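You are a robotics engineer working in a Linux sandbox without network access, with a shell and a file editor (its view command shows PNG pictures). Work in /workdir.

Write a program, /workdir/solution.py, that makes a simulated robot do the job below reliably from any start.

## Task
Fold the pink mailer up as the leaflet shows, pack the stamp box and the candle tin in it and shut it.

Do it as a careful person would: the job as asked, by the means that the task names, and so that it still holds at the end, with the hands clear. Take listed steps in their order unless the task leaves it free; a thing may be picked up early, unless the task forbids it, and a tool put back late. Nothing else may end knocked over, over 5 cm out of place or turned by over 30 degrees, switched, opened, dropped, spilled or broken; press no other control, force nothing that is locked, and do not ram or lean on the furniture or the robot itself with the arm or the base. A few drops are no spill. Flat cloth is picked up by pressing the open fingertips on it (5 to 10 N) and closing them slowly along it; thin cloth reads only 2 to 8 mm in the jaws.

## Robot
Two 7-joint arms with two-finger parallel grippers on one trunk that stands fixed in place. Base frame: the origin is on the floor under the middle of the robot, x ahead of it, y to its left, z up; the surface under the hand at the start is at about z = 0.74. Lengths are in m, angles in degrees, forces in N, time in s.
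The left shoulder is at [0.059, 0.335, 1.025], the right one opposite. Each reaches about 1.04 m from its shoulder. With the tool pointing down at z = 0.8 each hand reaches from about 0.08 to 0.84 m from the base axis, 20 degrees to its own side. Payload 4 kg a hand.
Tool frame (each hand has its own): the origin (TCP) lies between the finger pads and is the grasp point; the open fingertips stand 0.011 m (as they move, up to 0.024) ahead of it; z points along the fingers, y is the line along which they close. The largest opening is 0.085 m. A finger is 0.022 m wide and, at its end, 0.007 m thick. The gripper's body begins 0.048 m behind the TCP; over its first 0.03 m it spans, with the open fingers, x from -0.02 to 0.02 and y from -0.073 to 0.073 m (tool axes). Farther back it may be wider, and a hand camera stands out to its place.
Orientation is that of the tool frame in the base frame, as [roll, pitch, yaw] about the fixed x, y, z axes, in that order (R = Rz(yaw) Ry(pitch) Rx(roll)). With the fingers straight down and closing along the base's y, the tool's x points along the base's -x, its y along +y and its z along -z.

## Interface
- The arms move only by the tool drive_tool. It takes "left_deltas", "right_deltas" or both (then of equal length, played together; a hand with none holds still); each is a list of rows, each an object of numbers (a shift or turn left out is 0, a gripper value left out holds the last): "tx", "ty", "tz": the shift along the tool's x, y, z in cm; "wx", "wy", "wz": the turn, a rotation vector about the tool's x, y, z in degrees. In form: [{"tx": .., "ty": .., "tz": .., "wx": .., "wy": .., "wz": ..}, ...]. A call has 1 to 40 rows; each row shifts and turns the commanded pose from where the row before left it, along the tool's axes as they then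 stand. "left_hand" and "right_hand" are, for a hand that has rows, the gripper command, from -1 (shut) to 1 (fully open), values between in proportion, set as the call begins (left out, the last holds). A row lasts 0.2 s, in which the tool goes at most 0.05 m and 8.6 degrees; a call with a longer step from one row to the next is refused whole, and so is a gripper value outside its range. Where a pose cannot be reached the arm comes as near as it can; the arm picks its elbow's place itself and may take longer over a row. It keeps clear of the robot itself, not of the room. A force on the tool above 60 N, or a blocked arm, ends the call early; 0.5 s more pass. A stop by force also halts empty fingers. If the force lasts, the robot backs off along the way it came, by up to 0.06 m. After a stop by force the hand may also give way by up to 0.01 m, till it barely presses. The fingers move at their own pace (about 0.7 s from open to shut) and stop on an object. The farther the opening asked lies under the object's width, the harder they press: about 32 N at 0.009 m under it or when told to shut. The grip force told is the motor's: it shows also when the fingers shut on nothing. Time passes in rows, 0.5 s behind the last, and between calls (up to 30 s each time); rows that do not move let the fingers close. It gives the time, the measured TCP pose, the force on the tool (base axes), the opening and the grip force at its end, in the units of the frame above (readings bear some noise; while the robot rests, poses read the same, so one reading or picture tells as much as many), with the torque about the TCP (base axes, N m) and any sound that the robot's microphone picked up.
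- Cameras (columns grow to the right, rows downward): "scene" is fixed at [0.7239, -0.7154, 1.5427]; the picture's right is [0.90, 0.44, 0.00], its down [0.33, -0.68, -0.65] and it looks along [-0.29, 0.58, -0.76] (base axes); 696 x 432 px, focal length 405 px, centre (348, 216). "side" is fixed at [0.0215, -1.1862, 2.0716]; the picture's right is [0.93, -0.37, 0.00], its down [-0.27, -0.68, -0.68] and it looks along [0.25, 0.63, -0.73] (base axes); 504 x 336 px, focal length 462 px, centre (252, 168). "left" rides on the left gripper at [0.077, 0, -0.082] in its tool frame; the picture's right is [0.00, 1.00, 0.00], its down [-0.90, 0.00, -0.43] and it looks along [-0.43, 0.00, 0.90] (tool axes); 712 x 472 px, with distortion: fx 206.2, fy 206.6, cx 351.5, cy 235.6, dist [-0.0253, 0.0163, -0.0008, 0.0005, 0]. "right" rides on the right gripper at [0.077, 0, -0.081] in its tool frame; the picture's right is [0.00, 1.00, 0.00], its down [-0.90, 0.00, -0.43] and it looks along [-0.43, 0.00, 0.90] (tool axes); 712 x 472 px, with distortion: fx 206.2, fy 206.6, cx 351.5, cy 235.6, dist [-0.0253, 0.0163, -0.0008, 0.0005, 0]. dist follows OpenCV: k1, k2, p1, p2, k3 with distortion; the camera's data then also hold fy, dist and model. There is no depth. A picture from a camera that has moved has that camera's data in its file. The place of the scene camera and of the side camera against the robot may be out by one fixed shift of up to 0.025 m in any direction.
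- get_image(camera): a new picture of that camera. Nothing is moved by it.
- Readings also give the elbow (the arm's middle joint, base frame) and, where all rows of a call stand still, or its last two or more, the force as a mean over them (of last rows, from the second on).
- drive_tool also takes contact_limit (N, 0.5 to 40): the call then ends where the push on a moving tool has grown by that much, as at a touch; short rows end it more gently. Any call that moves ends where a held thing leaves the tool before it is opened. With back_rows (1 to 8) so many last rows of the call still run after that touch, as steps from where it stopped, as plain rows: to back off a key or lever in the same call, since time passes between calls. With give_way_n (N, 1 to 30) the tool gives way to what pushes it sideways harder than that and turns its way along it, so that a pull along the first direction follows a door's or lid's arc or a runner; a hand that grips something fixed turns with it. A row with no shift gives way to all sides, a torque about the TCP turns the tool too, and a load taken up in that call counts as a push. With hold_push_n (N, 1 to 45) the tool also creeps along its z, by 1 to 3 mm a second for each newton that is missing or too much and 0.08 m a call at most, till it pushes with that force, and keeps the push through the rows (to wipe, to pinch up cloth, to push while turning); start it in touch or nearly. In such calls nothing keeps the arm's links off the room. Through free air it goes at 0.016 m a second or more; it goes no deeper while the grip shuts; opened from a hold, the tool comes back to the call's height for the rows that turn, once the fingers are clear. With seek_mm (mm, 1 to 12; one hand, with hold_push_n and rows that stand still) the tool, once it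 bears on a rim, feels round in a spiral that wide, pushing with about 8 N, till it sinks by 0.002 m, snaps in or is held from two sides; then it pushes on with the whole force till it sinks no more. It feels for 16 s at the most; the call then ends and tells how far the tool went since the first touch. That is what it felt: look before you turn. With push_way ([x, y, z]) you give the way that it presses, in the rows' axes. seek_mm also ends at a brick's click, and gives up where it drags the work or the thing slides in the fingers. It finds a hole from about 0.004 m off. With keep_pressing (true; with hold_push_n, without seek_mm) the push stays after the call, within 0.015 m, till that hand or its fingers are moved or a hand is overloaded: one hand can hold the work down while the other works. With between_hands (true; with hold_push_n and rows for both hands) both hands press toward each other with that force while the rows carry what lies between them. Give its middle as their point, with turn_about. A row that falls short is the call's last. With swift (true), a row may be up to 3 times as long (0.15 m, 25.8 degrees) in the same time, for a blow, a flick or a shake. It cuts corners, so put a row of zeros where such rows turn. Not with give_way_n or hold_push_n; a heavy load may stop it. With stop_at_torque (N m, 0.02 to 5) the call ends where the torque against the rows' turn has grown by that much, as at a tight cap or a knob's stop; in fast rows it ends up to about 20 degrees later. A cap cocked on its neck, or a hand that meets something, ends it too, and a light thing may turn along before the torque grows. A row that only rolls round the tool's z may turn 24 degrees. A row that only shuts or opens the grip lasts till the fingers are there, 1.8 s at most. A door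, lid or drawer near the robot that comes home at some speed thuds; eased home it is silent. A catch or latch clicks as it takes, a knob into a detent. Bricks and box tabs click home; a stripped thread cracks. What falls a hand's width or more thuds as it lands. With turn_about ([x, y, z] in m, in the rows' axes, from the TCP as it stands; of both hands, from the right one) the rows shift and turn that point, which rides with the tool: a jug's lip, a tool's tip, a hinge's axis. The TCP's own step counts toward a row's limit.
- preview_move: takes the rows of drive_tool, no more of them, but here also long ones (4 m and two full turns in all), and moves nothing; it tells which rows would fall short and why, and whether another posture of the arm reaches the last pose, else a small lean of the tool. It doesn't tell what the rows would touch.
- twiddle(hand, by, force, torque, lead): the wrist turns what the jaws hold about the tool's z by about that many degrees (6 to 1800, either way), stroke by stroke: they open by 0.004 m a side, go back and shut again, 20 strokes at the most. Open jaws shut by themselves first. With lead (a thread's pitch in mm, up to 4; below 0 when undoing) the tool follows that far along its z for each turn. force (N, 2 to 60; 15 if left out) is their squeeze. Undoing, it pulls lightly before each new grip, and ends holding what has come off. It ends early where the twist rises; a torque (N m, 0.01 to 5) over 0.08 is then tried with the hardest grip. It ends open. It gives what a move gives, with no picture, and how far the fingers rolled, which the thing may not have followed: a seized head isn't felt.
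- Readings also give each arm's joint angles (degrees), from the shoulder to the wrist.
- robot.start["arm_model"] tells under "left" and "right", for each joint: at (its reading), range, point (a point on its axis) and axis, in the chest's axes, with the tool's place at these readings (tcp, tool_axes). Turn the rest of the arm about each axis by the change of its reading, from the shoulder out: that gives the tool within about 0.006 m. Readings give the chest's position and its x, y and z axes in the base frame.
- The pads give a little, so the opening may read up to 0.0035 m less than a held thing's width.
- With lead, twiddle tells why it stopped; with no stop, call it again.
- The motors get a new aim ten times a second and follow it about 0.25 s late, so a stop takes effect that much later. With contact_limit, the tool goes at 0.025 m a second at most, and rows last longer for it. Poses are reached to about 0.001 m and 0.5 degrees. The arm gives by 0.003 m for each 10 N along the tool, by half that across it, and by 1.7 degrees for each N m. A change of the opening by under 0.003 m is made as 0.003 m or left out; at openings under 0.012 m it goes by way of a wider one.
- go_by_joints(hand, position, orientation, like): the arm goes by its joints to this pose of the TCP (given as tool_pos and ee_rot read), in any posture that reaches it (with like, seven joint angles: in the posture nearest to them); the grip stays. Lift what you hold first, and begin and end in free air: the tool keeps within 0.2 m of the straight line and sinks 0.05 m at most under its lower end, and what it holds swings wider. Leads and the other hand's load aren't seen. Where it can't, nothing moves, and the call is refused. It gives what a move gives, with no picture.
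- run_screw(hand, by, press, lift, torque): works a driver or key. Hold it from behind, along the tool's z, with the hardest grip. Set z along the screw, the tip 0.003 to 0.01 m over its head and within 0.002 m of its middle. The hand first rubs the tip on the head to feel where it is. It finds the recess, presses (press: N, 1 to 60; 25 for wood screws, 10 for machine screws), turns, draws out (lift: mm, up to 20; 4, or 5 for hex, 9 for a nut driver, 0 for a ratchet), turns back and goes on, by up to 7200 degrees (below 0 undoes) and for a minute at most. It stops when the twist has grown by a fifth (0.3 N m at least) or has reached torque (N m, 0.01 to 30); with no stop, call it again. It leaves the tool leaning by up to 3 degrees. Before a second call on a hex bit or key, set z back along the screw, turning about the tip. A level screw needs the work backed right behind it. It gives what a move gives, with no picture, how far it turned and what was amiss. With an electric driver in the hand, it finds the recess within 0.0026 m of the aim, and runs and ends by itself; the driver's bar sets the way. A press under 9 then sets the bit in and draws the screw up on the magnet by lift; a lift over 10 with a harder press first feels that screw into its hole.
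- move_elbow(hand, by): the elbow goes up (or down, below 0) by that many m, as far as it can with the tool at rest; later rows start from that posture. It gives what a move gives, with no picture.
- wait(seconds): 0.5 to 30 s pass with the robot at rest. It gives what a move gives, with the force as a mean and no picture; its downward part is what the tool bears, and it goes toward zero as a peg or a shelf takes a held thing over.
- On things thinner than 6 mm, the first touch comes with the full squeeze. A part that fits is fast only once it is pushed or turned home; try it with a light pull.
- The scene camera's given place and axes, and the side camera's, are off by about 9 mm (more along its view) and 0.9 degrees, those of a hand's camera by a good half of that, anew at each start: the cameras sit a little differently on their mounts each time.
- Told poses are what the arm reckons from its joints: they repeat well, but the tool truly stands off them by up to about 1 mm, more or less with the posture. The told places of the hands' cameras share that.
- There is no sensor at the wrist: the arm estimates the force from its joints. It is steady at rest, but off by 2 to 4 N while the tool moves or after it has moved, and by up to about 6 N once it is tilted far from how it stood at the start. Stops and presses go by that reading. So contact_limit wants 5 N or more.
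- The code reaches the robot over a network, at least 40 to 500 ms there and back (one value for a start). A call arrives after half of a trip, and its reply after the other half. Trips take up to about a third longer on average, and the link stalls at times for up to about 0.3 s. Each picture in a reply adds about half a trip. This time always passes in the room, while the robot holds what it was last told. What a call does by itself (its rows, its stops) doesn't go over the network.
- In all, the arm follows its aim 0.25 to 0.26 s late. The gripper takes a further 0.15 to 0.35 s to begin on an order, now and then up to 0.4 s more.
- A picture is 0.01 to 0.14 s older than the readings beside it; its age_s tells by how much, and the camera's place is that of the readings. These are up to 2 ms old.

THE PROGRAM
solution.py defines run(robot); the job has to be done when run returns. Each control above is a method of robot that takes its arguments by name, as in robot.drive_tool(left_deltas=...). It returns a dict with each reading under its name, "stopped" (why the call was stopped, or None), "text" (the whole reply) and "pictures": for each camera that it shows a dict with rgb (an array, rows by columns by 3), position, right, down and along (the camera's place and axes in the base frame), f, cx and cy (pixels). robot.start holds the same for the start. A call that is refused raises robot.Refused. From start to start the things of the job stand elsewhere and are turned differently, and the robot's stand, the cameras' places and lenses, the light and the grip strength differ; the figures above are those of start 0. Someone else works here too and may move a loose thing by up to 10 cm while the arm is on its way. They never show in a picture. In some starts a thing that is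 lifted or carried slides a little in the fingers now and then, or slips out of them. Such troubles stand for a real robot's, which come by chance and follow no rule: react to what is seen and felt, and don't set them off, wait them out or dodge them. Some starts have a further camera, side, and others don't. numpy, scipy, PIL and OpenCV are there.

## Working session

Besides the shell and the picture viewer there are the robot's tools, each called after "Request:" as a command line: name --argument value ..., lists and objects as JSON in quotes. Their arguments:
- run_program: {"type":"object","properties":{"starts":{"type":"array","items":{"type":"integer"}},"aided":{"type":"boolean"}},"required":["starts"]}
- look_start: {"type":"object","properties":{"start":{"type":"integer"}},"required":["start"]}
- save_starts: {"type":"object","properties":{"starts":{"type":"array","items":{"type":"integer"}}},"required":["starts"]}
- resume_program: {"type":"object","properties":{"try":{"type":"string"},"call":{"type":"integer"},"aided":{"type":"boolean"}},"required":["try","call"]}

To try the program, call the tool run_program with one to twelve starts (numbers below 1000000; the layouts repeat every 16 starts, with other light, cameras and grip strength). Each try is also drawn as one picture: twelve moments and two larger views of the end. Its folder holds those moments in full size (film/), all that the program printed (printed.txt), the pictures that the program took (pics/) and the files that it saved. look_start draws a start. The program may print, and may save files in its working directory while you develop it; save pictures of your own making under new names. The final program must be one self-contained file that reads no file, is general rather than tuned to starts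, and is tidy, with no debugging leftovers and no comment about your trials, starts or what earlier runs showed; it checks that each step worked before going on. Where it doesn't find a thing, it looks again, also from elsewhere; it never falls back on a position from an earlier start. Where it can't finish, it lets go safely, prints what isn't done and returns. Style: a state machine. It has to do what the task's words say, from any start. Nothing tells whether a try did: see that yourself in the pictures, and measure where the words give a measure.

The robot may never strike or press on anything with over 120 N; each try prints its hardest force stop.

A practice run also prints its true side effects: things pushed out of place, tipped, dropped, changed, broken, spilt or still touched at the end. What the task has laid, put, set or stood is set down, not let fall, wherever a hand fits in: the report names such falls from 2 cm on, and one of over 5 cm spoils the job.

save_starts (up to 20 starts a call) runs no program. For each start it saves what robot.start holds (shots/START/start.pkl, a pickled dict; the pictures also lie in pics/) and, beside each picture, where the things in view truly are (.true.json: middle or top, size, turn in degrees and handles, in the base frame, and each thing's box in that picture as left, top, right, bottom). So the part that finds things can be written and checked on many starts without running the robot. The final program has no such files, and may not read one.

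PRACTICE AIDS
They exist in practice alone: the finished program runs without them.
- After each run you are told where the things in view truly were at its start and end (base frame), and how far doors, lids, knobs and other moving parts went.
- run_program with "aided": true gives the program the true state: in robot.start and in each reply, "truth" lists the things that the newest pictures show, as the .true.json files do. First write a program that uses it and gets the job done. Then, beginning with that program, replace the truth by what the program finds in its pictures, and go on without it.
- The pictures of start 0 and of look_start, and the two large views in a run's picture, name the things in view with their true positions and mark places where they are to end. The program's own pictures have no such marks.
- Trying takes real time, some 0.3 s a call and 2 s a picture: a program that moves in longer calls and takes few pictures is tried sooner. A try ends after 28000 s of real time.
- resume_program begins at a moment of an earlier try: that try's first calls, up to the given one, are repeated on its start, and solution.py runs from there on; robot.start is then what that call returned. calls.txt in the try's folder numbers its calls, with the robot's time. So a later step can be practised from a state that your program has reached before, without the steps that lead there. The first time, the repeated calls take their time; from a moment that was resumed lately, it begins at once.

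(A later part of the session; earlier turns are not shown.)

```bash
cd /workdir; ls; ls src dev; cat src/a_head.py; cat src/b_arms.py
```

```text
__pycache__
dev
pics
runs
shots
solution.py
src
start0
dev:
cam.py
coll.py
hooks.py
kin.py
l
lib0.py
lib1.py
lib2.py
lib3.py
lib3_v1.py
m.png
m2.png
mk
mont.py
steps.py
steps_v1.py

src:
a_head.py
b_arms.py
"""Fold the pink mailer, pack the stamp box and the candle tin, and shut the lid.

Lengths are in mm and angles in degrees.

Mailer axes: the origin is on the table under the middle of the floor, X runs to the right,
Y towards the lid and Z up.  The mailer is worked on with its lid away from the robot.

A hand pose is (x, y, z, heading, lean_x, lean_y): the middle between the fingertips, the
direction of the hand's camera side, and how far the wrist leans along x and y.  Each hand
reads x as "towards my own side", so one routine serves both sides of the mailer.
"""
import cv2
import numpy as np
from scipy.spatial.transform import Rotation

UP = np.array([0.0, 0.0, 1.0])
SQUARE_YAW = -90.0      # yaw of the mailer's X in the base frame when its lid points away


class Trouble(Exception):
    """A step did not go as planned."""


def sind(angle):
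    return np.sin(np.radians(angle))


def cosd(angle):
    return np.cos(np.radians(angle))


def wrap(angle, period=360.0):
    return (angle + period / 2) % period - period / 2


def rot_x(angle):
    c, s = cosd(angle), sind(angle)
    return np.array([[1, 0, 0], [0, c, -s], [0, s, c]])


def rot_y(angle):
    c, s = cosd(angle), sind(angle)
    return np.array([[c, 0, s], [0, 1, 0], [-s, 0, c]])


def rot_z(angle):
    c, s = cosd(angle), sind(angle)
    return np.array([[c, -s, 0], [s, c, 0], [0, 0, 1]])


class Frame:
    """Upright axes that stand somewhere on the table."""

    def __init__(self, x, y, z, yaw):
        self.origin = np.array([x, y, z], float)
        self.yaw = yaw
        self.axes = rot_z(yaw)

    def to_base(self, points):
        return self.origin + np.asarray(points, float) @ self.axes.T

    def from_base(self, points):
        return (np.asarray(points, float) - self.origin) @ self.axes


# ---------------------------------------------------------------------------- the arms

FINGERS_DOWN = np.diag([1.0, -1.0, -1.0])
FULL_OPENING = 85.0
FINGER_HALF_WIDTH = 11.0
FINGER_THICKNESS = 6.5


def tool_axes(heading, lean_x, lean_y):
    return rot_y(lean_x) @ rot_x(-lean_y) @ rot_z(heading) @ FINGERS_DOWN


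def tip_ahead(opening):
    """How far the fingertips stand ahead of the TCP; they swing forward as they close."""
    return np.sqrt(57.5 ** 2 - (opening / 2 - 5.5) ** 2) - 33.0


def delta_row(start, end):
    shift = start[1].T @ (end[0] - start[0]) / 10
    turn = Rotation.from_matrix(start[1].T @ end[1]).as_rotvec(degrees=True)
    return dict(zip(("tx", "ty", "tz", "wx", "wy", "wz"), map(float, (*shift, *turn))))


def shifted(pose, *change):
    """The pose with its first few numbers changed by these amounts."""
    return np.asarray(pose, float) + np.pad(change, (0, 6 - len(change)))


class Rig:
    """The robot, its latest readings, and the frame in which hand poses are given."""

    def __init__(self, robot):
        self.robot = robot
        self.reading = robot.start
        self.frame = Frame(0, 0, NOMINAL_TABLE_Z, SQUARE_YAW)
        self.right, self.left = Hand(self, "right", 1), Hand(self, "left", -1)
        self.hands = (self.right, self.left)

    def other(self, hand):
        return self.left if hand is self.right else self.right

    def call(self, control, **arguments):
        try:
            self.reading = getattr(self.robot, control)(**arguments)
        except self.robot.Refused as refusal:
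            raise Trouble(f"{control} was refused: {refusal}") from None
        return self.reading

    def wait(self, seconds):
        self.call("wait", seconds=seconds)

    def move(self, paths, step=45.0, opening=None, free=False, **options):
        """Take one or both hands through their poses; tell whether a contact ended it.

        step is the longest row.  free says that the path ends in free air, where the
        measured pose is a better starting point for the next rows than the commanded one.
        """
        grips = {}
        if opening is not None:
            for hand in paths:
                hand.opening = opening
                grips[hand.name + "_hand"] = 2 * opening / FULL_OPENING - 1
        route = self.interpolate(paths, step)
        done = 0
        stop = None
        while done < len(route) and not stop:
            part = route[done:done + 40]
            rows = {hand.name + "_deltas": hand.rows_through([leg[hand] for leg in part])
                    for hand in paths}
            stop = self.call("drive_tool", **rows, **grips, **options)["stopped"]
            done += len(part)
            if stop:
                for hand in paths:
                    hand.resync()
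            if stop and "left the tool" in stop and not any(hand.load for hand in paths):
                done += int(stop.split("row ")[1].split()[0]) - len(part)
                stop = None
        if stop and ("contact_limit" not in options or "left the tool" in stop):
            raise Trouble(stop)
        for hand in paths:
            if "hold_push_n" in options:
                hand.resync()
            elif not stop:
                hand.check_arrival(free)
        return bool(stop)

    @staticmethod
    def interpolate(paths, step):
        route = []
        here = {hand: hand.pose() for hand in paths}
        for goals in zip(*paths.values()):
            goals = {hand: np.asarray(goal, float) for hand, goal in zip(paths, goals)}
            moves = [goals[hand] - here[hand] for hand in paths]
            count = int(np.ceil(max(1, *(np.linalg.norm(move[:3]) / step for move in moves),
                                    *(np.linalg.norm(move[3:]) / 8 for move in moves))))
            for row in range(1, count + 1):
                route.append({hand: here[hand] + move * row / count
                              for hand, move in zip(paths, moves)})
            here = goals
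        return route


class Hand:
    """One arm with its gripper, moved in its own mirrored view of the rig's frame."""

    def __init__(self, rig, name, side):
        self.rig, self.name, self.side = rig, name, side
        self.mirror = np.array([side, 1.0, 1.0])
        self.opening = self.width
        self.load = None
        self.holding = None
        self.resync()

    def read(self, what):
        return np.array(self.rig.reading[f"{self.name}_{what}"], float)

    @property
    def width(self):
        return float(self.read("width")) * 1000

    @property
    def force(self):
        return self.read("ft_force") @ self.rig.frame.axes * self.mirror

    @property
    def tip(self):
        tcp, axes = self.measured()
        return self.from_base(tcp + axes[:, 2] * tip_ahead(self.opening))

    def from_base(self, point):
        return self.rig.frame.from_base(point) * self.mirror

    def measured(self):
        axes = Rotation.from_euler("xyz", self.read("ee_rot"), degrees=True).as_matrix()
        return self.read("tool_pos") * 1000, axes

    def resync(self):
        self.aim = self.measured()

    def to_base(self, pose):
        x, y, z, heading, lean_x, lean_y = pose
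        if self.side < 0:
            x, heading, lean_x = -x, 180 - heading, -lean_x
        axes = self.rig.frame.axes @ tool_axes(heading, lean_x, lean_y)
        return self.rig.frame.to_base((x, y, z)) - axes[:, 2] * tip_ahead(self.opening), axes

    def pose(self):
        """The commanded pose, its heading wound as far as the wrist joints are."""
        tcp, axes = self.aim
        local = self.rig.frame.axes.T @ axes
        up, camera = -local[:, 2] * self.mirror, local[:, 0] * self.mirror
        lean_x = np.degrees(np.arctan2(up[0], up[2]))
        lean_y = np.degrees(np.arcsin(up[1]))
        camera = (rot_y(lean_x) @ rot_x(-lean_y)).T @ camera
        joints = self.read("joint angles")
        wound = 110 + joints[6] + joints[4] * cosd(joints[5])
        heading = wound + wrap(np.degrees(np.arctan2(camera[1], camera[0])) - wound)
        return np.r_[self.from_base(tcp + axes[:, 2] * tip_ahead(self.opening)),
                     heading, lean_x, lean_y]

    def rows_through(self, poses):
        aims = [self.aim] + [self.to_base(pose) for pose in poses]
        self.aim = aims[-1]
        return [delta_row(*pair) for pair in zip(aims, aims[1:])]

    def check_arrival(self, free):
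        tcp, axes = self.measured()
        miss = tcp - self.aim[0]
        twist = Rotation.from_matrix(self.aim[1].T @ axes).as_rotvec()
        if np.linalg.norm(miss) > 16 or np.linalg.norm(twist) > np.radians(5):
            self.resync()
            raise Trouble(f"the {self.name} hand fell short of its pose")
        if free:
            self.aim = (self.aim[0] + 0.75 * miss,
                        self.aim[1] @ Rotation.from_rotvec(twist / 2).as_matrix())

    def move(self, *path, **options):
        return self.rig.move({self: path}, **options)

    def glide(self, *path, **options):
        return self.move(*path, free=True, **options)

    def jump(self, pose):
        """Go by the joints, into the elbow-up posture that suits this heading."""
        heading = pose[3]
        like = [15 - 0.12 * heading, 20, -0.18 * heading, 110, 0.07 * heading, 55,
                -110 + 0.94 * heading]
        tcp, axes = self.to_base(pose)
        angles = Rotation.from_matrix(axes).as_euler("xyz", degrees=True)
        stop = self.rig.call("go_by_joints", hand=self.name, position=list(tcp / 1000),
                             orientation=list(angles), like=like)["stopped"]
        self.resync()
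        if stop:
            raise Trouble(stop)
```

```bash
cd /workdir; cat dev/steps.py
```

```text
def hand(s): return 'right' if s>0 else 'left'
def hd(s,a): return a if s>0 else 180-a
def relook(b): b.look('scene','left','right'); b.frame()
def travel(b,h,q,z=200,w=None):
    a=b.state(h); a[2]=max(a[2],z); c=np.array(q,float); c[2]=max(c[2],z)
    b.mv(h,[a,c],free=True,w=w)
def park(b,h,z=200):
    s=1 if h=='right' else -1
    travel(b,h,(s*260,-30,z,b.state(h)[3],0,0),z)
def flat_stage(b):
    b.hold('left',-20,30,(180,-30,10),n=40,pull=(0,-7))
    P=Plane((0,-1),(-22,0),270); travel(b,'right',P.at(125,100,0,-11),100)
    edge_lift(b,'right',P,51.5,63); b.unhold('left')
    b.mv('right',[(200,-100,150,270,0,0),(250,0,150,0,0,0)],free=True); relook(b)
    inner_lift(b,1)
    b.mv('right',[(150,200,150,90,0,0)],free=True); relook(b)
    b.hold('left',0,135,(180,-25,-15),n=40,pull=(0,7))
    edge_lift(b,'right',Plane((0,1),(10,0),90),214.2,56); b.unhold('left')
    b.go(left=[(-250,0,150,180,0,0)],right=[(100,100,150,0,10,0)],free=True); relook(b)
    inner_lift(b,-1)
def inner_lift(b,s):
    o=hand(-s)
    b.hold(o,s*118,-22,(hd(-s,0),-s*30,0),n=35,pull=(s*6,0))
    edge_lift(b,hand(s),Plane((s,0),(0,-22),hd(s,0)),163.2,61,n=14,top=80); b.unhold(o)
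def side_hold(b,s,n=35,pull=(0,0)):
    b.hold(hand(s),s*152,0,(hd(s,0),s*25,0),n=n,w=66,pull=pull)
def grab(b,h,P,r0,L,a0,z=30,w=40):
    A=lambda a,pen,dz: P.at(r0+(L-pen)*cosd(a),L*sind(a)-dz,0,w/2)
    b.mv(h,[A(a0,-10,-60),A(a0,-10,14)],w=w,free=True)
    b.mv(h,[A(a0,2,14),A(60,1,16),A(80,0,22)],step=8); b.st('hooked',h)
    b.mv(h,[P.at(r0,z,0,0)],step=10); b.mv(h,[P.at(r0,z,0,0)]*5,w=0); b.st('pinched',h,j=True)
def back_carry(b):
    P=Plane((0,1),(-20,0),0); h='right'
    grab(b,h,P,214.2,56,44)
    C=lambda a: P.at(51.5+162*cosd(a),1.3+162*sind(a)+29,0)
    b.mv(h,[C(a) for a in (10,20,35,50,65,80,95,110,125,137)],step=14); b.st('carried',h,j=True)
    b.wait(3); b.mv(h,[C(a) for a in (120,105,90,74)],step=20); b.st('back',h)
    b.mv(h,[C(74)]*4,w=30); q=np.array(C(74)); q[2]+=50; b.mv(h,[q],free=True); b.look('scene','right'); b.st('released')
def back_over(b,top=157):
    P=Plane((0,1),(-30,0),90); h='right'
    def A(a,out=0,r=52):
        return P.at(51.5+r*cosd(a)+(1.3+out)*sind(a),1.3+r*sind(a)-(1.3+out)*cosd(a),np.clip(128-a,0,38),-11)
    q=np.array(A(70,28)); q2=q+[260,0,0,0,0,0]
    b.mv(h,[(230,90,240,0,0,0),(230,100,110,90,0,20),q2,q],w=0,free=True); b.st('behind',h,j=True)
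    for aa in ((70,85),(100,115),(130,140),(150,top)): b.mv(h,[A(a) for a in aa],step=10); b.st(aa[-1],h)
    b.wait(8); b.look('scene','right'); b.st('held',h,j=True)
    b.mv(h,[A(a) for a in (140,120,100,85)]+[q],step=14); b.mv(h,[q2,(230,80,140,90,0,0)],free=True); b.look('scene','right'); b.st('back done')
def front_over(b,top=157):
    P=Plane((0,-1),(-30,0),270); h='right'
    b.mv(h,[(230,-120,160,180,0,0),(150,-130,140,270,0,0),P.at(108,100,0,-11)],w=0,free=True)
    A=lambda a,r=52: P.at(51.5+r*cosd(a)+1.3*sind(a),1.3+r*sind(a)-1.3*cosd(a),0,-11)
    b.mv(h,[P.at(106,32,0,-11)],free=True)
    b.mv(h,[A(a) for a in (70,90,110,120,130,140,150,top)],step=10); b.st('over',h,j=True)
    b.wait(8); b.look('right'); b.st('held',h)
    b.mv(h,[A(a) for a in (130,110,90,70)],step=14); b.mv(h,[P.at(90,110,0,0)],free=True); b.look('scene','right'); b.st('front done')
def box_head(s): return 270 if s>0 else -90
EAR={1:[(-34,39,38,14,-15),(0,39,38,14,-15),(30,38,39,6,-15),(60,37,37,-6,-20),(90,36,30,-14,-30),(120,36,20,-18,-40),(140,36,13,-19,-45),(165,36,8,-20,-45)],
    -1:[(-40,37,8,-18,270),(0,37,10,-18,270),(30,37,18,-15,270),(60,36,27,-12,270),(90,36,32,-8,270),(120,36,33,-3,270),(140,36,33,3,270),(165,36,33,8,270)]}
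def ear_pose(s,f,a,z=12):
    T=np.array(EAR[f],float); R,lx,ly,head=[np.interp(a,T[:,0],T[:,k]) for k in (1,2,3,4)]
    M=tool(head,lx,ly); n=np.array([sind(a),f*cosd(a),0]); sup=1.3+11*abs(M[:,0]@n)+6.5*abs(M[:,1]@n)
    be=a-np.degrees(np.arcsin(sup/R))
    return (s*(90+R*cosd(be)),f*(51.5-R*sind(be)),z,hd(s,head),s*lx,ly)
def ear(b,s,f,top=160):
    h=hand(s); a0=EAR[f][0][0]; q=np.array(ear_pose(s,f,a0))
    home(b,h,q[3]); b.look(h); b.frame()
    if f>0: pre=[q+[s*110,-20,130,0,-s*20,-13],q+[s*50,0,50,0,0,0]]
    else: pre=[q+[s*60,0,130,0,0,0],q+[0,0,40,0,0,0]]
    b.mv(h,pre,w=0,free=True); b.mv(h,[q],free=True); b.st(f'ear {s} {f}',h,j=True)
    b.mv(h,[ear_pose(s,f,a) for a in (*range(-15,151,15),top)],step=10)
    b.wait(8); b.look(h); b.st('held',h,j=True)
    b.mv(h,[ear_pose(s,f,a) for a in (140,120,100,80)],step=14)
    q=np.array(ear_pose(s,f,80)); b.mv(h,[q+[s*20,0,25,0,0,0],q+[s*100,-10,130,0,-s*20,0]],free=True); b.look('scene',h); b.st('ear done')
def floor_hold(b,s):
    b.hold(hand(s),s*25,-10,(box_head(s),s*10,-5),n=35)
def drag2(b,cx,cy,yaw,L,R,n=12,z=60,gain=1.15):
    b.go(left=[(*L[:2],z,*L[2:]),(*L[:2],10,*L[2:])],right=[(*R[:2],z,*R[2:]),(*R[:2],10,*R[2:])],lw=0,rw=0,free=True)
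    b.drive(left_deltas=[{}]*4,right_deltas=[{}]*4,hold_push_n=n); b.sync()
    zz=[b.tip(h)[2] for h in H]
    d=(np.array([cx,cy,740])-b.o)@b.M*gain; da=(yaw-b.yaw)*gain
    P=[[(*(d*t+Rz(da*t)@[*p[:2],0])[:2],k,p[2]+da*t,*(Rz(da*t)@[*p[3:],0])[:2]) for t in np.linspace(0,1,6)[1:]] for p,k in zip((L,R),zz)]
    b.go(left=P[0],right=P[1],step=8,hold_push_n=n); b.st('dragged',*H)
    b.go(left=[(*P[0][-1][:2],z+40,*P[0][-1][3:])],right=[(*P[1][-1][:2],z+40,*P[1][-1][3:])],free=True); relook(b)
def home(b,h,head,x=240,y=-40,z=220):
    s=1 if h=='right' else -1; m=hd(s,head)
    q=b.state(h)
    if q[2]<z-30: q[2]=z-30; b.mv(h,[q],free=True)
    R=b.M@tool(head); p=b.o+b.M@[s*x,y,z]-R[:,2]*tip_ahead(b.open[h])
    like=[15-.12*m,20,-.18*m,110,.07*m,55,-110+.94*m]
    b.last=b.r.go_by_joints(hand=h,position=list(p/1000),orientation=list(Rot.from_matrix(R).as_euler('xyz',degrees=True)),like=like); b.note(b.last); b.n+=1
    b.sync(h); b.head[h]=head+b.yaw; b.st('home',h,j=True)
def side_up(b,s,a0=34):
    h=hand(s); P=Plane((s,0),(0,-5),box_head(s))
    grab(b,h,P,163.2,61,a0,z=34)
    C=lambda a: P.at(93.3+69.5*cosd(a),1.3+69.5*sind(a)+33,0)
    for aa in ((10,20,30),(45,60),(75,88)): b.mv(h,[C(a) for a in aa],step=10); b.st(aa[-1],h)
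    b.wait(3); b.mv(h,[C(a) for a in (70,50)],step=14); b.mv(h,[C(50)]*4,w=30); q=np.array(C(50)); q[2]+=50; b.mv(h,[q],free=True); b.look('scene',h); b.st('side up')
def roll(b,s,w=46,r=42,y=-5):
    h=hand(s); head=box_head(s)
    Q=lambda x,z,w=w: (s*(x+w/2),y,z,head,0,0)      # x = inner pad's face
    b.mv(h,[Q(195,170),Q(195,92)],w=w,free=True)
    b.mv(h,[Q(160,96),Q(130,102)],step=10); b.st('a',h)
    b.mv(h,[Q(100,106)],step=10); b.st('b',h)
    A=lambda a: Q(90+6.5-r*sind(a),65+r*cosd(a))
    b.mv(h,[A(15),A(30),A(45)],step=8); b.st('45',h)
    b.mv(h,[A(60),A(75),Q(97-w,66)],step=8); b.look('scene',h); b.st('90',h)
    b.mv(h,[Q(97-w,48)],step=8); b.st('down',h)
    b.mv(h,[Q(97-w,28)],step=8); b.look('scene',h); b.st('down',h)
    for ww in (34,22):
        b.mv(h,[Q(96-ww,26,ww)]*3,w=ww); b.st(f'w{ww}',h)
    b.mv(h,[Q(90,24,0)]*6,w=0); b.look('scene',h); b.st('shut',h); log(b.last['text'][-300:])
def nudge(b,s):
    h=hand(s); head=box_head(s); Q=lambda y,z:(s*35,y,z,head,0,0)
    travel(b,h,Q(-92,110),150,w=0); b.mv(h,[Q(-92,48)],free=True)
    b.mv(h,[Q(-62,48)],step=8); b.wait(2); b.st('front in',h)
    b.mv(h,[Q(-85,48),Q(-85,100),Q(0,250),Q(120,250),Q(120,192)],free=True)
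    b.mv(h,[Q(52,192)],step=12); b.wait(2); b.look('scene',h); b.st('back in',h)
    b.mv(h,[Q(90,192),Q(90,250)],step=20,free=True); b.mv(h,[(s*180,0,250,head,0,0)],free=True); b.look('scene',h); b.st('nudged')
def roll(b,s,w=46,r=42,y=24,lean=-34):
    h=hand(s); head=box_head(s)
    Q=lambda x,z,w=w: (s*(x+w/2),y,z+5,head,0,lean)      # x = inner pad's face
    b.mv(h,[Q(195,170),Q(195,92)],w=w,free=True)
    b.mv(h,[Q(160,96),Q(130,102),Q(100,106)],step=14); b.st('b',h)
    A=lambda a: Q(90+6.5-r*sind(a),65+r*cosd(a))
    b.mv(h,[A(15),A(30),A(45),A(60),A(75),Q(97-w,66)],step=10); b.st('90',h)
    b.mv(h,[Q(97-w,24)],step=8); b.st('down',h)
    for ww in (34,22):
        b.mv(h,[Q(96-ww,22,ww)]*3,w=ww); b.st(f'w{ww}',h)
    b.mv(h,[Q(90,20,0)]*6,w=0); b.look('scene',h); b.st('shut',h)
    for k in range(3):
        r=b.drive(**{h+'_deltas':[{}]*8},hold_push_n=40,push_way=way(b,h,(0,0,-1))); b.sync(h); b.st('press',h)
        if 'click' in r['text']: break
    relax(b,h)
def relax(b,h):
    for i in range(3):
        f=np.array(b.last[h+'_ft_force']); R=b.pose(h)[1]
        if np.linalg.norm(f)<5: break
        b.drive(**{h+'_deltas':[row(np.zeros(3),R,f/2.6/2,R)]*2+[{}]}); b.st('relax',h)
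    b.sync(h)
def jump(b,h,q,like):
    R=b.M@tool(*q[3:]); p=b.o+b.M@np.array(q[:3],float)-R[:,2]*tip_ahead(b.open[h])
    b.last=b.r.go_by_joints(hand=h,position=list(p/1000),orientation=list(Rot.from_matrix(R).as_euler('xyz',degrees=True)),like=like); b.note(b.last); b.n+=1
    b.sync(h); b.head[h]=q[3]+b.yaw; b.st('jump',h,j=True)
def item(b,name):
    t=b.T[name]; return (np.array(t['centre'])*1000-b.o)@b.M,t['yaw']-b.yaw
def pack(b,s,name,W,X,zt):
    h=hand(s); c,yaw=item(b,name); bh=box_head(s)
    head=bh if name=='candle tin' else bh+(yaw-bh+90)%180-90
    if s>0 and head>300: head-=180
    L=(Rz(head-bh)@[0,-12,0])[:2]; L=(Rz(head-bh)@[0,-12,0])[:2]
    travel(b,h,(*c[:2],130,head,*L),130,w=W+24); b.mv(h,[(*c[:2],zt,head,*L)],free=True)
    b.mv(h,[(*c[:2],zt,head,*L)]*5,w=W-4); b.open[h]=W; b.st('grip',h); log(b.last[h+'_width'],b.last[h+'_grip_force'])
    b.mv(h,[(*c[:2],zt+85,head,*L),(s*240,-30,zt+85,bh,0,-12),(s*100,-10,zt+85,bh,0,-12),(X,4,zt+85,bh,0,-12)]); b.mv(h,[(X,4,zt+12,bh,0,-12)],step=20,free=True)
    b.mv(h,[(X,4,zt-2,bh,0,-12)],step=3,contact_limit=5); b.st('set',h); q=b.state(h)
    b.mv(h,[q]*4,w=W+7); b.mv(h,[(X,-5,120,bh,0,-12)],step=25,free=True); b.look(h); log(item(b,name))
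def shove(b,s,x0,x1):
    h=hand(s); bh=box_head(s); Q=lambda x,z:(x,4,z,bh,0,-12)
    b.mv(h,[Q(x0,100)]*3,w=0); b.mv(h,[Q(x0,12)],step=25,free=True); b.mv(h,[Q(x1,12)],step=8); b.mv(h,[Q(x1-6,12),Q(x1-6,120)],step=25,free=True)
def wall_hold(b,s,y=-15):
    h=hand(s); Q=lambda z:(s*90,y-(z-36)*.3,z,box_head(s),0,-25)
    travel(b,h,Q(110),130,w=28); b.mv(h,[Q(38)],step=25,free=True); b.mv(h,[Q(38)]*5,w=0)
    b.drive(**{h+'_deltas':[{}]*4},hold_push_n=12,push_way=way(b,h,(0,0,-1)),keep_pressing=True); b.sync(h); b.st('wall hold',h)
def wall_let(b,s):
    h=hand(s); relax(b,h); q=b.state(h); b.mv(h,[q]*4,w=28); b.mv(h,[q+[0,-25,90,0,0,0]],step=25,free=True)
SIDE=[-11,61,-5,98,99,-89,-21]
def flap_fold(b,s,top=125):
    h=hand(s); Q=lambda a,x=55,r=32:(s*x,52.5-r*sind(a),164.3+r*cosd(a),hd(s,a),s*90,0)
    home(b,h,hd(s,0),x=260,y=0,z=240); b.mv(h,[Q(0,200)],free=True); b.mv(h,[Q(0,120)],w=30,free=True); b.mv(h,[Q(0)],step=20,free=True); b.mv(h,[Q(0)]*5,w=0); b.st('flap pinch',h,j=True)
    b.mv(h,[Q(a) for a in range(0,top+1,25)]); b.st('flap',h,j=True)
    b.mv(h,[Q(a) for a in (100,80,65)]); b.mv(h,[Q(65)]*4,w=30); b.mv(h,[Q(65,170)],free=True); b.look('scene',h); b.st('flap done')
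def wing(b,s,w=46,end=18):
    h=hand(s); Q=lambda x,y,w=w:(s*x,y+w/2,125,hd(s,180),s*90,0)       # y = front pad's face
    b.mv(h,[Q(190,72)+np.array([0,0,60,0,0,0]),Q(190,72)],w=w,free=True); b.mv(h,[Q(120,72)],free=True)
    A=lambda a:Q(82+40*cosd(a)+1.3*sind(a),52.5+6.5-40*sind(a))
    b.mv(h,[A(a) for a in (0,15,30,45)],step=10); b.st('45',h,j=True); b.mv(h,[A(a) for a in (60,75,90)],step=10); b.st('90',h)
    b.mv(h,[Q(62,60-w),Q(48,57-w)],step=10); b.st('in',h)
    for ww in (30,end): b.mv(h,[Q(48,55-ww,ww)]*3,w=ww); b.st(f'w{ww}',h)
    b.wait(8); b.look('scene',h); b.st('held',h)
    b.mv(h,[Q(48,57-w)]*4,w=w); b.mv(h,[Q(100,60-w),Q(190,60-w)],step=20,free=True); b.look('scene',h); b.st('wing done')
def vee(s,phi,th,beta,w=46,x=0):
    """front fingertip on the flap, rear fingertip on the lid"""
    C=np.array([52-100*sind(phi),64.3+100*cosd(phi)]); dl=np.array([sind(phi),-cosd(phi)]); df=np.array([-sind(phi+th),cosd(phi+th)])
    nl=np.array([cosd(phi),sind(phi)]); nf=np.array([cosd(phi+th),sind(phi+th)]); e=np.array([cosd(beta),sind(beta)])
    rl,rf=np.linalg.solve(np.c_[dl,-df],w*e-1.3*(nl-nf)); P=C+rf*df+1.3*nf+e*w/2
    return np.array([s*x,*P,hd(s,0),0,-beta]),rl,rf
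def top_hold(b,s):
    h=hand(s); o=(hd(s,0),s*22,0)
    travel(b,h,(s*170,10,130,*o),130,w=0); b.hold(h,s*97,10,o,n=30,z=90,top=64)
def shut(b,s):
    h=hand(s); V=lambda *a:vee(s,*a)[0]
    q=V(0,110,-20); b.mv(h,[(s*240,0,260,hd(s,0),0,0),q+[0,5,100,0,0,0],q+[0,5,50,0,0,0]],w=46,free=True)
    b.mv(h,[q+[0,3,20,0,0,0],q],step=8); b.look('scene',h); b.st('vee',h,j=True)
    for p in (15,30,45,55,60,64):
        b.mv(h,[V(p,112,p-20-p*.1)],step=8); b.st(p,h)
    b.look('scene',h)
    def rear(phi,beta,r,w=46):
        P=np.array([52-r*sind(phi)+1.3*cosd(phi),64.3+r*cosd(phi)+1.3*sind(phi)])-w/2*np.array([cosd(beta),sind(beta)])
        return (0,*P,hd(s,0),0,-beta)
    for a in ((66,25,66),(72,10,66),(80,0,66),(90,-8,66)): b.mv(h,[rear(*a)],step=8); b.st(a,h)
    b.wait(3); b.look('scene',h); b.st('down',h)
    q=b.state(h); q[2]+=70; b.mv(h,[q],step=10,free=True); b.wait(3); b.look('scene',h); b.st('off')
```

```bash
cd /workdir; cat dev/lib3.py; cat dev/hooks.py; cat dev/cam.py; cat dev/mk; cat dev/l; cat /tmp/survey.py
```

```text
import numpy as np, cv2, time, pickle
from scipy.spatial.transform import Rotation as Rot
np.set_printoptions(precision=1,suppress=True,linewidth=200)
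LOG=open('log.txt','w')
def log(*a): print(*a,file=LOG,flush=True)
def rpy(a): return Rot.from_euler('xyz',a,degrees=True).as_matrix()
def Rz(a): return Rot.from_euler('z',a,degrees=True).as_matrix()
def Ry(a): return Rot.from_euler('y',a,degrees=True).as_matrix()
def Rx(a): return Rot.from_euler('x',a,degrees=True).as_matrix()
def sind(a): return np.sin(np.radians(a))
def cosd(a): return np.cos(np.radians(a))
DOWN=np.diag([-1.,1,-1]); UP=np.array([0,0,1.])
def tool(cam,lx=0,ly=0): return Ry(lx)@Rx(-ly)@Rz(cam+180)@DOWN
def row(p0,R0,p1,R1):
    d=R0.T@(p1-p0)/10; w=Rot.from_matrix(R0.T@R1).as_rotvec(degrees=True)
    return dict(tx=float(d[0]),ty=float(d[1]),tz=float(d[2]),wx=float(w[0]),wy=float(w[1]),wz=float(w[2]))
def tip_ahead(w):
    y=37-(85-w)/2
    return 11+np.sqrt(57.5**2-y*y)-44
SHORT={'front wall':'F','back wall':'B','lid':'Lid','tuck flap':'T','left front ear':'lfe','right front ear':'rfe','left back ear':'lbe','right back ear':'rbe','left outer wall':'lo','right outer wall':'ro','left wall top':'lt','right wall top':'rt','left inner wall':'li','right inner wall':'ri','left lid wing':'lw','right lid wing':'rw'}
H=('left','right')
class Bot:
    def __init__(s,robot):
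        s.r=robot; s.last=robot.start; s.cmd={}; s.open={}; s.head={}; s.T={}; s.n=0
        for h in H:
            s.cmd[h]=s.pose(h); s.open[h]=s.last[h+'_width']*1000
            x=s.cmd[h][1][:,0]; s.head[h]=(np.degrees(np.arctan2(x[1],x[0]))+210)%360-210
            if h=='right' and s.head[h]<-140 and s.last['right_joint angles'][6]>0: s.head[h]+=360
        s.note(robot.start); s.frame()
    def note(s,r):
        s.seen={t['name']:t for t in r.get('truth',[])}; s.T.update(s.seen)
    def pose(s,h): return np.array(s.last[h+'_tool_pos'])*1000,rpy(s.last[h+'_ee_rot'])
    def frame(s):
        m=s.T['pink mailer']; s.o=np.array([m['centre'][0]*1000,m['centre'][1]*1000,740]); s.yaw=m['yaw']
        K={'front wall':(0,-51.5),'back wall':(0,51.5),'left outer wall':(-93.3,0),'right outer wall':(93.3,0)}
        for sd,sg in (('left',-1),('right',1)):
            t=s.seen.get(f'pink mailer {sd} outer wall')
            if t and abs(t['now'])<4: K[sd+' wall top']=(156.3*sg,0); K[sd+' inner wall']=(163.2*sg,0)
        K={k:v for k,v in K.items() if 'pink mailer '+k in s.seen}
        if len(K)>=2 and 'pink mailer' in s.seen:
            a=np.array([(0,0)]+list(K.values())); c=np.array([m['centre'][:2]]+[s.seen['pink mailer '+k]['pivot'][:2] for k in K])*1000
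            za=(a-a.mean(0))@[1,1j]; zc=(c-c.mean(0))@[1,1j]; W=(abs(za)**2).sum()
            y=np.degrees(np.angle((zc*za.conj()).sum())); y=s.yaw+np.clip(y-s.yaw,-.5,.5)*W/(W+8000)
            s.yaw=y; s.o[:2]=c.mean(0)-Rz(y)[:2,:2]@a.mean(0)
        s.M=Rz(s.yaw)
    def tip(s,h):
        p,R=s.pose(h); return (p+R[:,2]*tip_ahead(s.open[h])-s.o)@s.M
    def drive(s,**k):
        s.last=s.r.drive_tool(**k); s.note(s.last); s.n+=1
        for t in s.last['text'].split('\n'):
            if not t.startswith(('chest','left','right','time')) and 'held thing left' not in t and 'as was asked' not in t: log('   TEXT',t[:200])
        for k,v in s.last.items():
            if 'sound' in k or 'hear' in k: log('   SOUND',v)
        return s.last
    def state(s,h):
        p,R=s.cmd[h]; R=s.M.T@R; up=-R[:,2]
        ly=np.degrees(np.arcsin(up[1])); lx=np.degrees(np.arctan2(up[0],up[2]))
        x=(Ry(lx)@Rx(-ly)).T@R[:,0]; hd=np.degrees(np.arctan2(x[1],x[0])); ref=s.head[h]-s.yaw
        return np.r_[(p-s.o)@s.M+R[:,2]*tip_ahead(s.open[h]),ref+(hd-ref+180)%360-180,lx,ly]
    def go(s,left=None,right=None,step=45,astep=8,lw=None,rw=None,free=False,**kw):
        paths={h:v for h,v in (('left',left),('right',right)) if v is not None}; ex={}
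        for h,w in (('left',lw),('right',rw)):
            if w is not None: s.open[h]=w; ex[h+'_hand']=float(np.clip(w/85*2-1,-1,1))
        owner=[]; rows={h:[] for h in paths}; cur={h:s.cmd[h] for h in paths}; q0={h:s.state(h) for h in paths}
        for k in range(max(len(v) for v in paths.values())):
            tg={};n=1
            for h,v in paths.items():
                q=np.array(v[min(k,len(v)-1)],float); d=q-q0[h]; tg[h]=q
                n=max(n,int(np.ceil(max(np.linalg.norm(d[:3])/step,np.linalg.norm(d[3:])/astep)-1e-6)))
            owner+=[k]*n
            for h,q1 in tg.items():
                for i in range(1,n+1):
                    q=q0[h]+(q1-q0[h])*i/n; R=s.M@tool(*q[3:]); p=s.o+s.M@q[:3]-R[:,2]*tip_ahead(s.open[h])
                    rows[h].append(row(*cur[h],p,R)); cur[h]=(p,R)
                q0[h]=q1
        for h in paths: s.head[h]=q0[h][3]+s.yaw
        N=len(next(iter(rows.values())))
        for i in range(0,N,40):
            r=s.drive(**{h+'_deltas':v[i:i+40] for h,v in rows.items()},**ex,**kw)
            if r['stopped']: break
        if r['stopped'] and 'held thing left' in r['stopped']:
            k=i+int(r['stopped'].split('row ')[1].split()[0]); k=max(owner[min(k,N)-1],0); s.sync(*paths); log('   (left the tool)')
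            return s.go(**{h:v[min(k,len(v)-1):] for h,v in paths.items()},step=step,astep=astep,free=free,**kw)
        for h in paths:
            s.cmd[h]=cur[h]; p,R=s.pose(h)
            e=np.linalg.norm(cur[h][0]-p); w=Rot.from_matrix(cur[h][1].T@R); ea=np.degrees(w.magnitude())
            if r['stopped'] or 'hold_push_n' in kw or e>16 or ea>5:
                s.cmd[h]=(p,R)
                if not r['stopped'] and 'hold_push_n' not in kw:
                    log('SHORT',h,round(e,1),round(ea,1),r['left_joint angles'],r['right_joint angles']); raise SystemExit
            elif free:
                if e>4: log('   drift',h,round(e,1),round(ea,1))
                s.cmd[h]=(cur[h][0]+(p-cur[h][0])*.75,cur[h][1]@Rot.from_rotvec(w.as_rotvec()*.5).as_matrix())
        if r['stopped'] and 'contact_limit' not in kw: log('STOP',r['stopped']); raise SystemExit
        return r
    def mv(s,h,path,w=None,**k): return s.go(**{h:path,h[0]+'w':w},**k)
    def force(s,h): return np.array(s.last[h+'_ft_force'])@s.M
    def st(s,tag,*hs,j=False):
        A=s.seen; m=s.T['pink mailer']
        log(f"[{s.n}] {tag}",*[f"{h[0]}:{s.tip(h)} F{s.force(h)}"+(f" w{s.last[h+'_width']*1000:.1f}" if s.open[h]<30 and s.last[h+'_width']>0.0005 else '')+(f" j{np.round(s.last[h+'_joint angles']).astype(int)}" if j else '') for h in hs],'|',' '.join(f"{v}={A['pink mailer '+k]['now']:.0f}" for k,v in SHORT.items() if 'pink mailer '+k in A and abs(A['pink mailer '+k]['now'])>1.5),'| at',((np.array(m['centre'])*1000-s.o)@s.M)[:2].round(),m['yaw'],m['tilt'] or '')
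    def look(s,*cams):
        for c in cams or ('scene',): s.note(s.r.get_image(camera=c)); s.n+=1
    def wait(s,t): s.last=s.r.wait(seconds=t); s.note(s.last); s.n+=1
    def sync(s,*hs):
        for h in hs or H: s.cmd[h]=s.pose(h)
    def touch(s,h,depth=14):
        q=s.state(h); q[2]-=depth; s.mv(h,[q],contact_limit=6,step=2); return s.tip(h)[2]
    def hold(s,h,x,y,o,n=35,z=110,w=0,top=0,pull=(0,0)):
        s.mv(h,[(x,y,z,*o),(x,y,top+16,*o)],w=w,free=True); s.mv(h,[(x,y,top+13,*o)],free=True); f0=s.force(h); s.touch(h)
        R=s.pose(h)[1]; k=dict(hold_push_n=n,push_way=[float(v) for v in R.T@[0,0,-1]],keep_pressing=True)
        s.drive(**{h+'_deltas':[{}]*4},**k)
        for i in range(3):
            d=np.r_[(s.force(h)-f0)[:2]+pull,0]
            if np.linalg.norm(d)<2.5: break
            s.drive(**{h+'_deltas':[row(np.zeros(3),R,s.M@d/1.9/3,R)]*3+[{}]},**k)
        s.sync(h); s.st('hold',h,j=True); s.frame()
    def unhold(s,h,z=110):
        s.drive(**{h+'_deltas':[row(np.zeros(3),s.pose(h)[1],UP*14*1.0,s.pose(h)[1])]*3}); s.sync(h)
        q=s.state(h); q[2]=z; s.mv(h,[q],free=True); s.frame()
def drag(b,cx,cy,yaw,ptsL,ptsR,n=12):
    V=(90,0,0)
    b.go(left=[(*ptsL,50,*V),(*ptsL,8,*V)],right=[(*ptsR,50,*V),(*ptsR,8,*V)],free=True)
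    b.drive(left_deltas=[{}]*3,right_deltas=[{}]*3,hold_push_n=n); b.sync()
    z=[b.tip(h)[2] for h in H]
    d=(np.array([cx,cy,740])-b.o)@b.M*1.15; da=(yaw-b.yaw)*1.15
    P=[[(*(d*t+Rz(da*t)@[*p,0])[:2],zz,90+da*t,0,0) for t in np.linspace(0,1,6)[1:]] for p,zz in zip((ptsL,ptsR),z)]
    b.go(left=P[0],right=P[1],step=8,hold_push_n=n); b.st('dragged',*H)
    b.go(left=[(*P[0][-1][:2],60,*P[0][-1][3:])],right=[(*P[1][-1][:2],60,*P[1][-1][3:])],free=True); b.frame()
class Plane:
    """poses in the vertical plane through a point of a crease; r outward from the floor's middle"""
    def __init__(s,u,side,head): s.u=np.array([*u,0.]); s.c=np.array([*side,0.]); s.head=head
    def at(s,r,z,lean=0,off=0):
        # the point that lies `off` outward of the middle between the fingertips is put at (r, z)
        p=s.c+s.u*(r-off*cosd(lean))+UP*(z+off*sind(lean))
        return (*p,s.head,*(s.u[:2]*lean))

def way(b,h,v): return [float(x) for x in b.pose(h)[1].T@b.M@np.array(v,float)]
def edge_lift(b,h,P,r0,L,n=16,top=84):
    lean=-2; off=-11
    b.mv(h,[P.at(r0+L+7,80,lean,off)],w=0,free=True)
    b.mv(h,[P.at(r0+L+7,7,lean,off)],free=True); b.touch(h)
    z=b.tip(h)[2]; b.st(f'table z={z:.1f}',h,j=True)
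    b.mv(h,[P.at(r0+L-2,z-1,lean,off)],step=5)
    b.drive(**{h+'_deltas':[{}]*4},hold_push_n=n,push_way=way(b,h,-P.u)); b.sync(h); b.st('edge',h)
    e=(b.tip(h)-P.c)@P.u+off-L
    A=lambda a,pen=0,dz=0: P.at(e+(L-pen)*cosd(a),z+(L-pen)*sind(a)-dz,lean,off)
    b.mv(h,[A(a) for a in (4,8,12,16,20,25)],step=5,hold_push_n=n,push_way=way(b,h,-P.u)); b.st('25',h)
    b.mv(h,[A(35,-1),A(45,-3,1),A(55,-5,4)],step=8); b.st('55',h)
    b.mv(h,[A(70,-6,15),A(top,-6,21)],step=8); b.st('top',h)
    b.mv(h,[A(60,-6,15),A(35,-20,0)],step=15,free=True); b.st('released',h)
    b.mv(h,[A(35,-20,-50)],free=True)

# ======== dev hooks ========
import pickle, time as _time, traceback
np.set_printoptions(precision=1,suppress=True,linewidth=220)
LOG=open('log.txt','w')
def log(*a): print(*a,file=LOG,flush=True)
SHORT={'front wall':'F','back wall':'B','lid':'Lid','tuck flap':'T','left front ear':'lfe','right front ear':'rfe','left back ear':'lbe','right back ear':'rbe','left outer wall':'lo','right outer wall':'ro','left wall top':'lt','right wall top':'rt','left inner wall':'li','right inner wall':'ri','left lid wing':'lw','right lid wing':'rw'}
class Spy:
    def __init__(s,r):
        s.r=r; s.start=r.start; s.Refused=r.Refused; s.n=0; s.T={}; s.pics=[]; s.last=r.start; s.note(r.start); s.calls=open('trace.txt','w')
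    def note(s,r):
        s.seen={t['name']:t for t in r.get('truth',[])}; s.T.update(s.seen)
    def angles(s,T=None):
        T=s.seen if T is None else T
        return ' '.join(f"{v}={T['pink mailer '+k]['now']:.0f}" for k,v in SHORT.items() if 'pink mailer '+k in T and abs(T['pink mailer '+k]['now'])>1.5)
    def __getattr__(s,name):
        def f(**k):
            s.n+=1
            r=getattr(s.r,name)(**k); s.note(r)
            if name=='get_image':
                s.pics.append(dict(n=s.n,cam=k['camera'],pic=r['pictures'][k['camera']],reading={a:b for a,b in s.last.items() if a not in('pictures','truth','text','arm_model')},truth=dict(s.T),seen=list(s.seen),tag=getattr(s,'tag',''),keys=list(r)))
            else:
                s.last=r; st=[x.name for x in traceback.extract_stack() if x.filename.endswith('solution.py')]
                hs=[h for h in('left','right') if h+'_deltas' in k or k.get('hand')==h]; m=s.T.get('pink mailer'); rig=getattr(s,'rig',None); o=''
                for h in hs:
                    if rig:
                        H=getattr(rig,h); keep=rig.reading; rig.reading=r; o+=f" {h[0]}:{H.tip} F{H.force} w{H.width:.1f} j{np.round(r[h+'_joint angles']).astype(int)}"; rig.reading=keep
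                print(f"[{s.n}] {r['time']:.0f}s {'>'.join(x for x in st[3:-1] if x not in('call','move','glide','f'))}{o} | {s.angles()} | {m and (m['centre'][:2],m['yaw'],m['tilt'])} {r['stopped'] or ''} {'CLICK' if 'click' in r['text'] else ''}",file=s.calls,flush=True)
            return r
        return f
    def save(s):
        for p in s.pics:
            if 'rgb' in p['pic']: p['pic']=dict(p['pic']); p['png']=cv2.imencode('.png',p['pic'].pop('rgb')[...,::-1])[1]
        pickle.dump(s.pics,open('data.pkl','wb'))
import numpy as np, cv2, json
from PIL import Image
def load(f):
    c=json.load(open(f.replace('.png','.json')))
    c={k:(np.array(v) if isinstance(v,list) else v) for k,v in c.items()}
    c['rgb']=np.array(Image.open(f).convert('RGB')); return c
def KD(c): return np.array([[c['f'],0,c['cx']],[0,c.get('fy',c['f']),c['cy']],[0,0,1.]]),np.array(c.get('dist',np.zeros(5)),float)
def Rc(c): return np.array([c['right'],c['down'],c['along']])
def ray(c,uv):
    K,D=KD(c); n=cv2.undistortPoints(np.array(uv,float).reshape(-1,1,2),K,D).reshape(-1,2)
    return np.c_[n,np.ones(len(n))]@Rc(c)
def onz(c,uv,z):
    r=ray(c,uv); return c['position']+r*((z-c['position'][2])/r[:,2])[:,None]
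def proj(c,P):
    K,D=KD(c); q=(np.array(P,float).reshape(-1,3)-c['position'])@Rc(c).T
    x=q[:,0]/q[:,2];y=q[:,1]/q[:,2];r2=x*x+y*y
    k=1+D[0]*r2+D[1]*r2*r2+D[4]*r2**3
    xd=x*k+2*D[2]*x*y+D[3]*(r2+2*x*x); yd=y*k+D[2]*(r2+2*y*y)+2*D[3]*x*y
    uv=np.c_[K[0,0]*xd+K[0,2],K[1,1]*yd+K[1,2]]
    uv[q[:,2]<=0]=-1e4
    return uv
def rect(c,o,u,v,ur,vr,res):
    us=np.arange(ur[0],ur[1],res); vs=np.arange(vr[1],vr[0],-res)
    U,V=np.meshgrid(us,vs); P=np.array(o)+U[...,None]*np.array(u)+V[...,None]*np.array(v)
    uv=proj(c,P).reshape(U.shape+(2,)).astype(np.float32)
    return cv2.remap(c['rgb'],uv[...,0],uv[...,1],cv2.INTER_CUBIC)
#!/bin/bash
cd /workdir; cat dev/lib3.py dev/steps.py > solution.py; echo 'def run(robot):
    b=Bot(robot); relook(b); b.st("ready",*H,j=True)' >> solution.py; sed 's/^/    /' >> solution.py; python3 -m py_compile solution.py
#!/bin/bash
d=$(ls -d /workdir/runs/* | tail -1); echo $d; cut -c1-${1:-220} $d/log.txt; tail -5 $d/printed.txt | cut -c1-300
NOMINAL_TABLE_Z=740.0
SURVEY=[(330,450,280,0,0,0),(170,430,250,0,25,0),(130,400,250,90,0,0),(220,450,200,180,0,0),(130,560,250,270,0,-15)]
def run(robot):
    r=Spy(robot); rig=Rig(r); r.rig=rig
    log([h.pose() for h in rig.hands])
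    rig.move({h:[h.pose()] for h in rig.hands},opening=0)
    for h in rig.hands: h.jump(SURVEY[0]); r.get_image(camera=h.name)
    for q in SURVEY[1:]:
        for h in rig.hands: h.jump(q); r.get_image(camera=h.name); log(h.pose(),h.tip)
    r.save()
```

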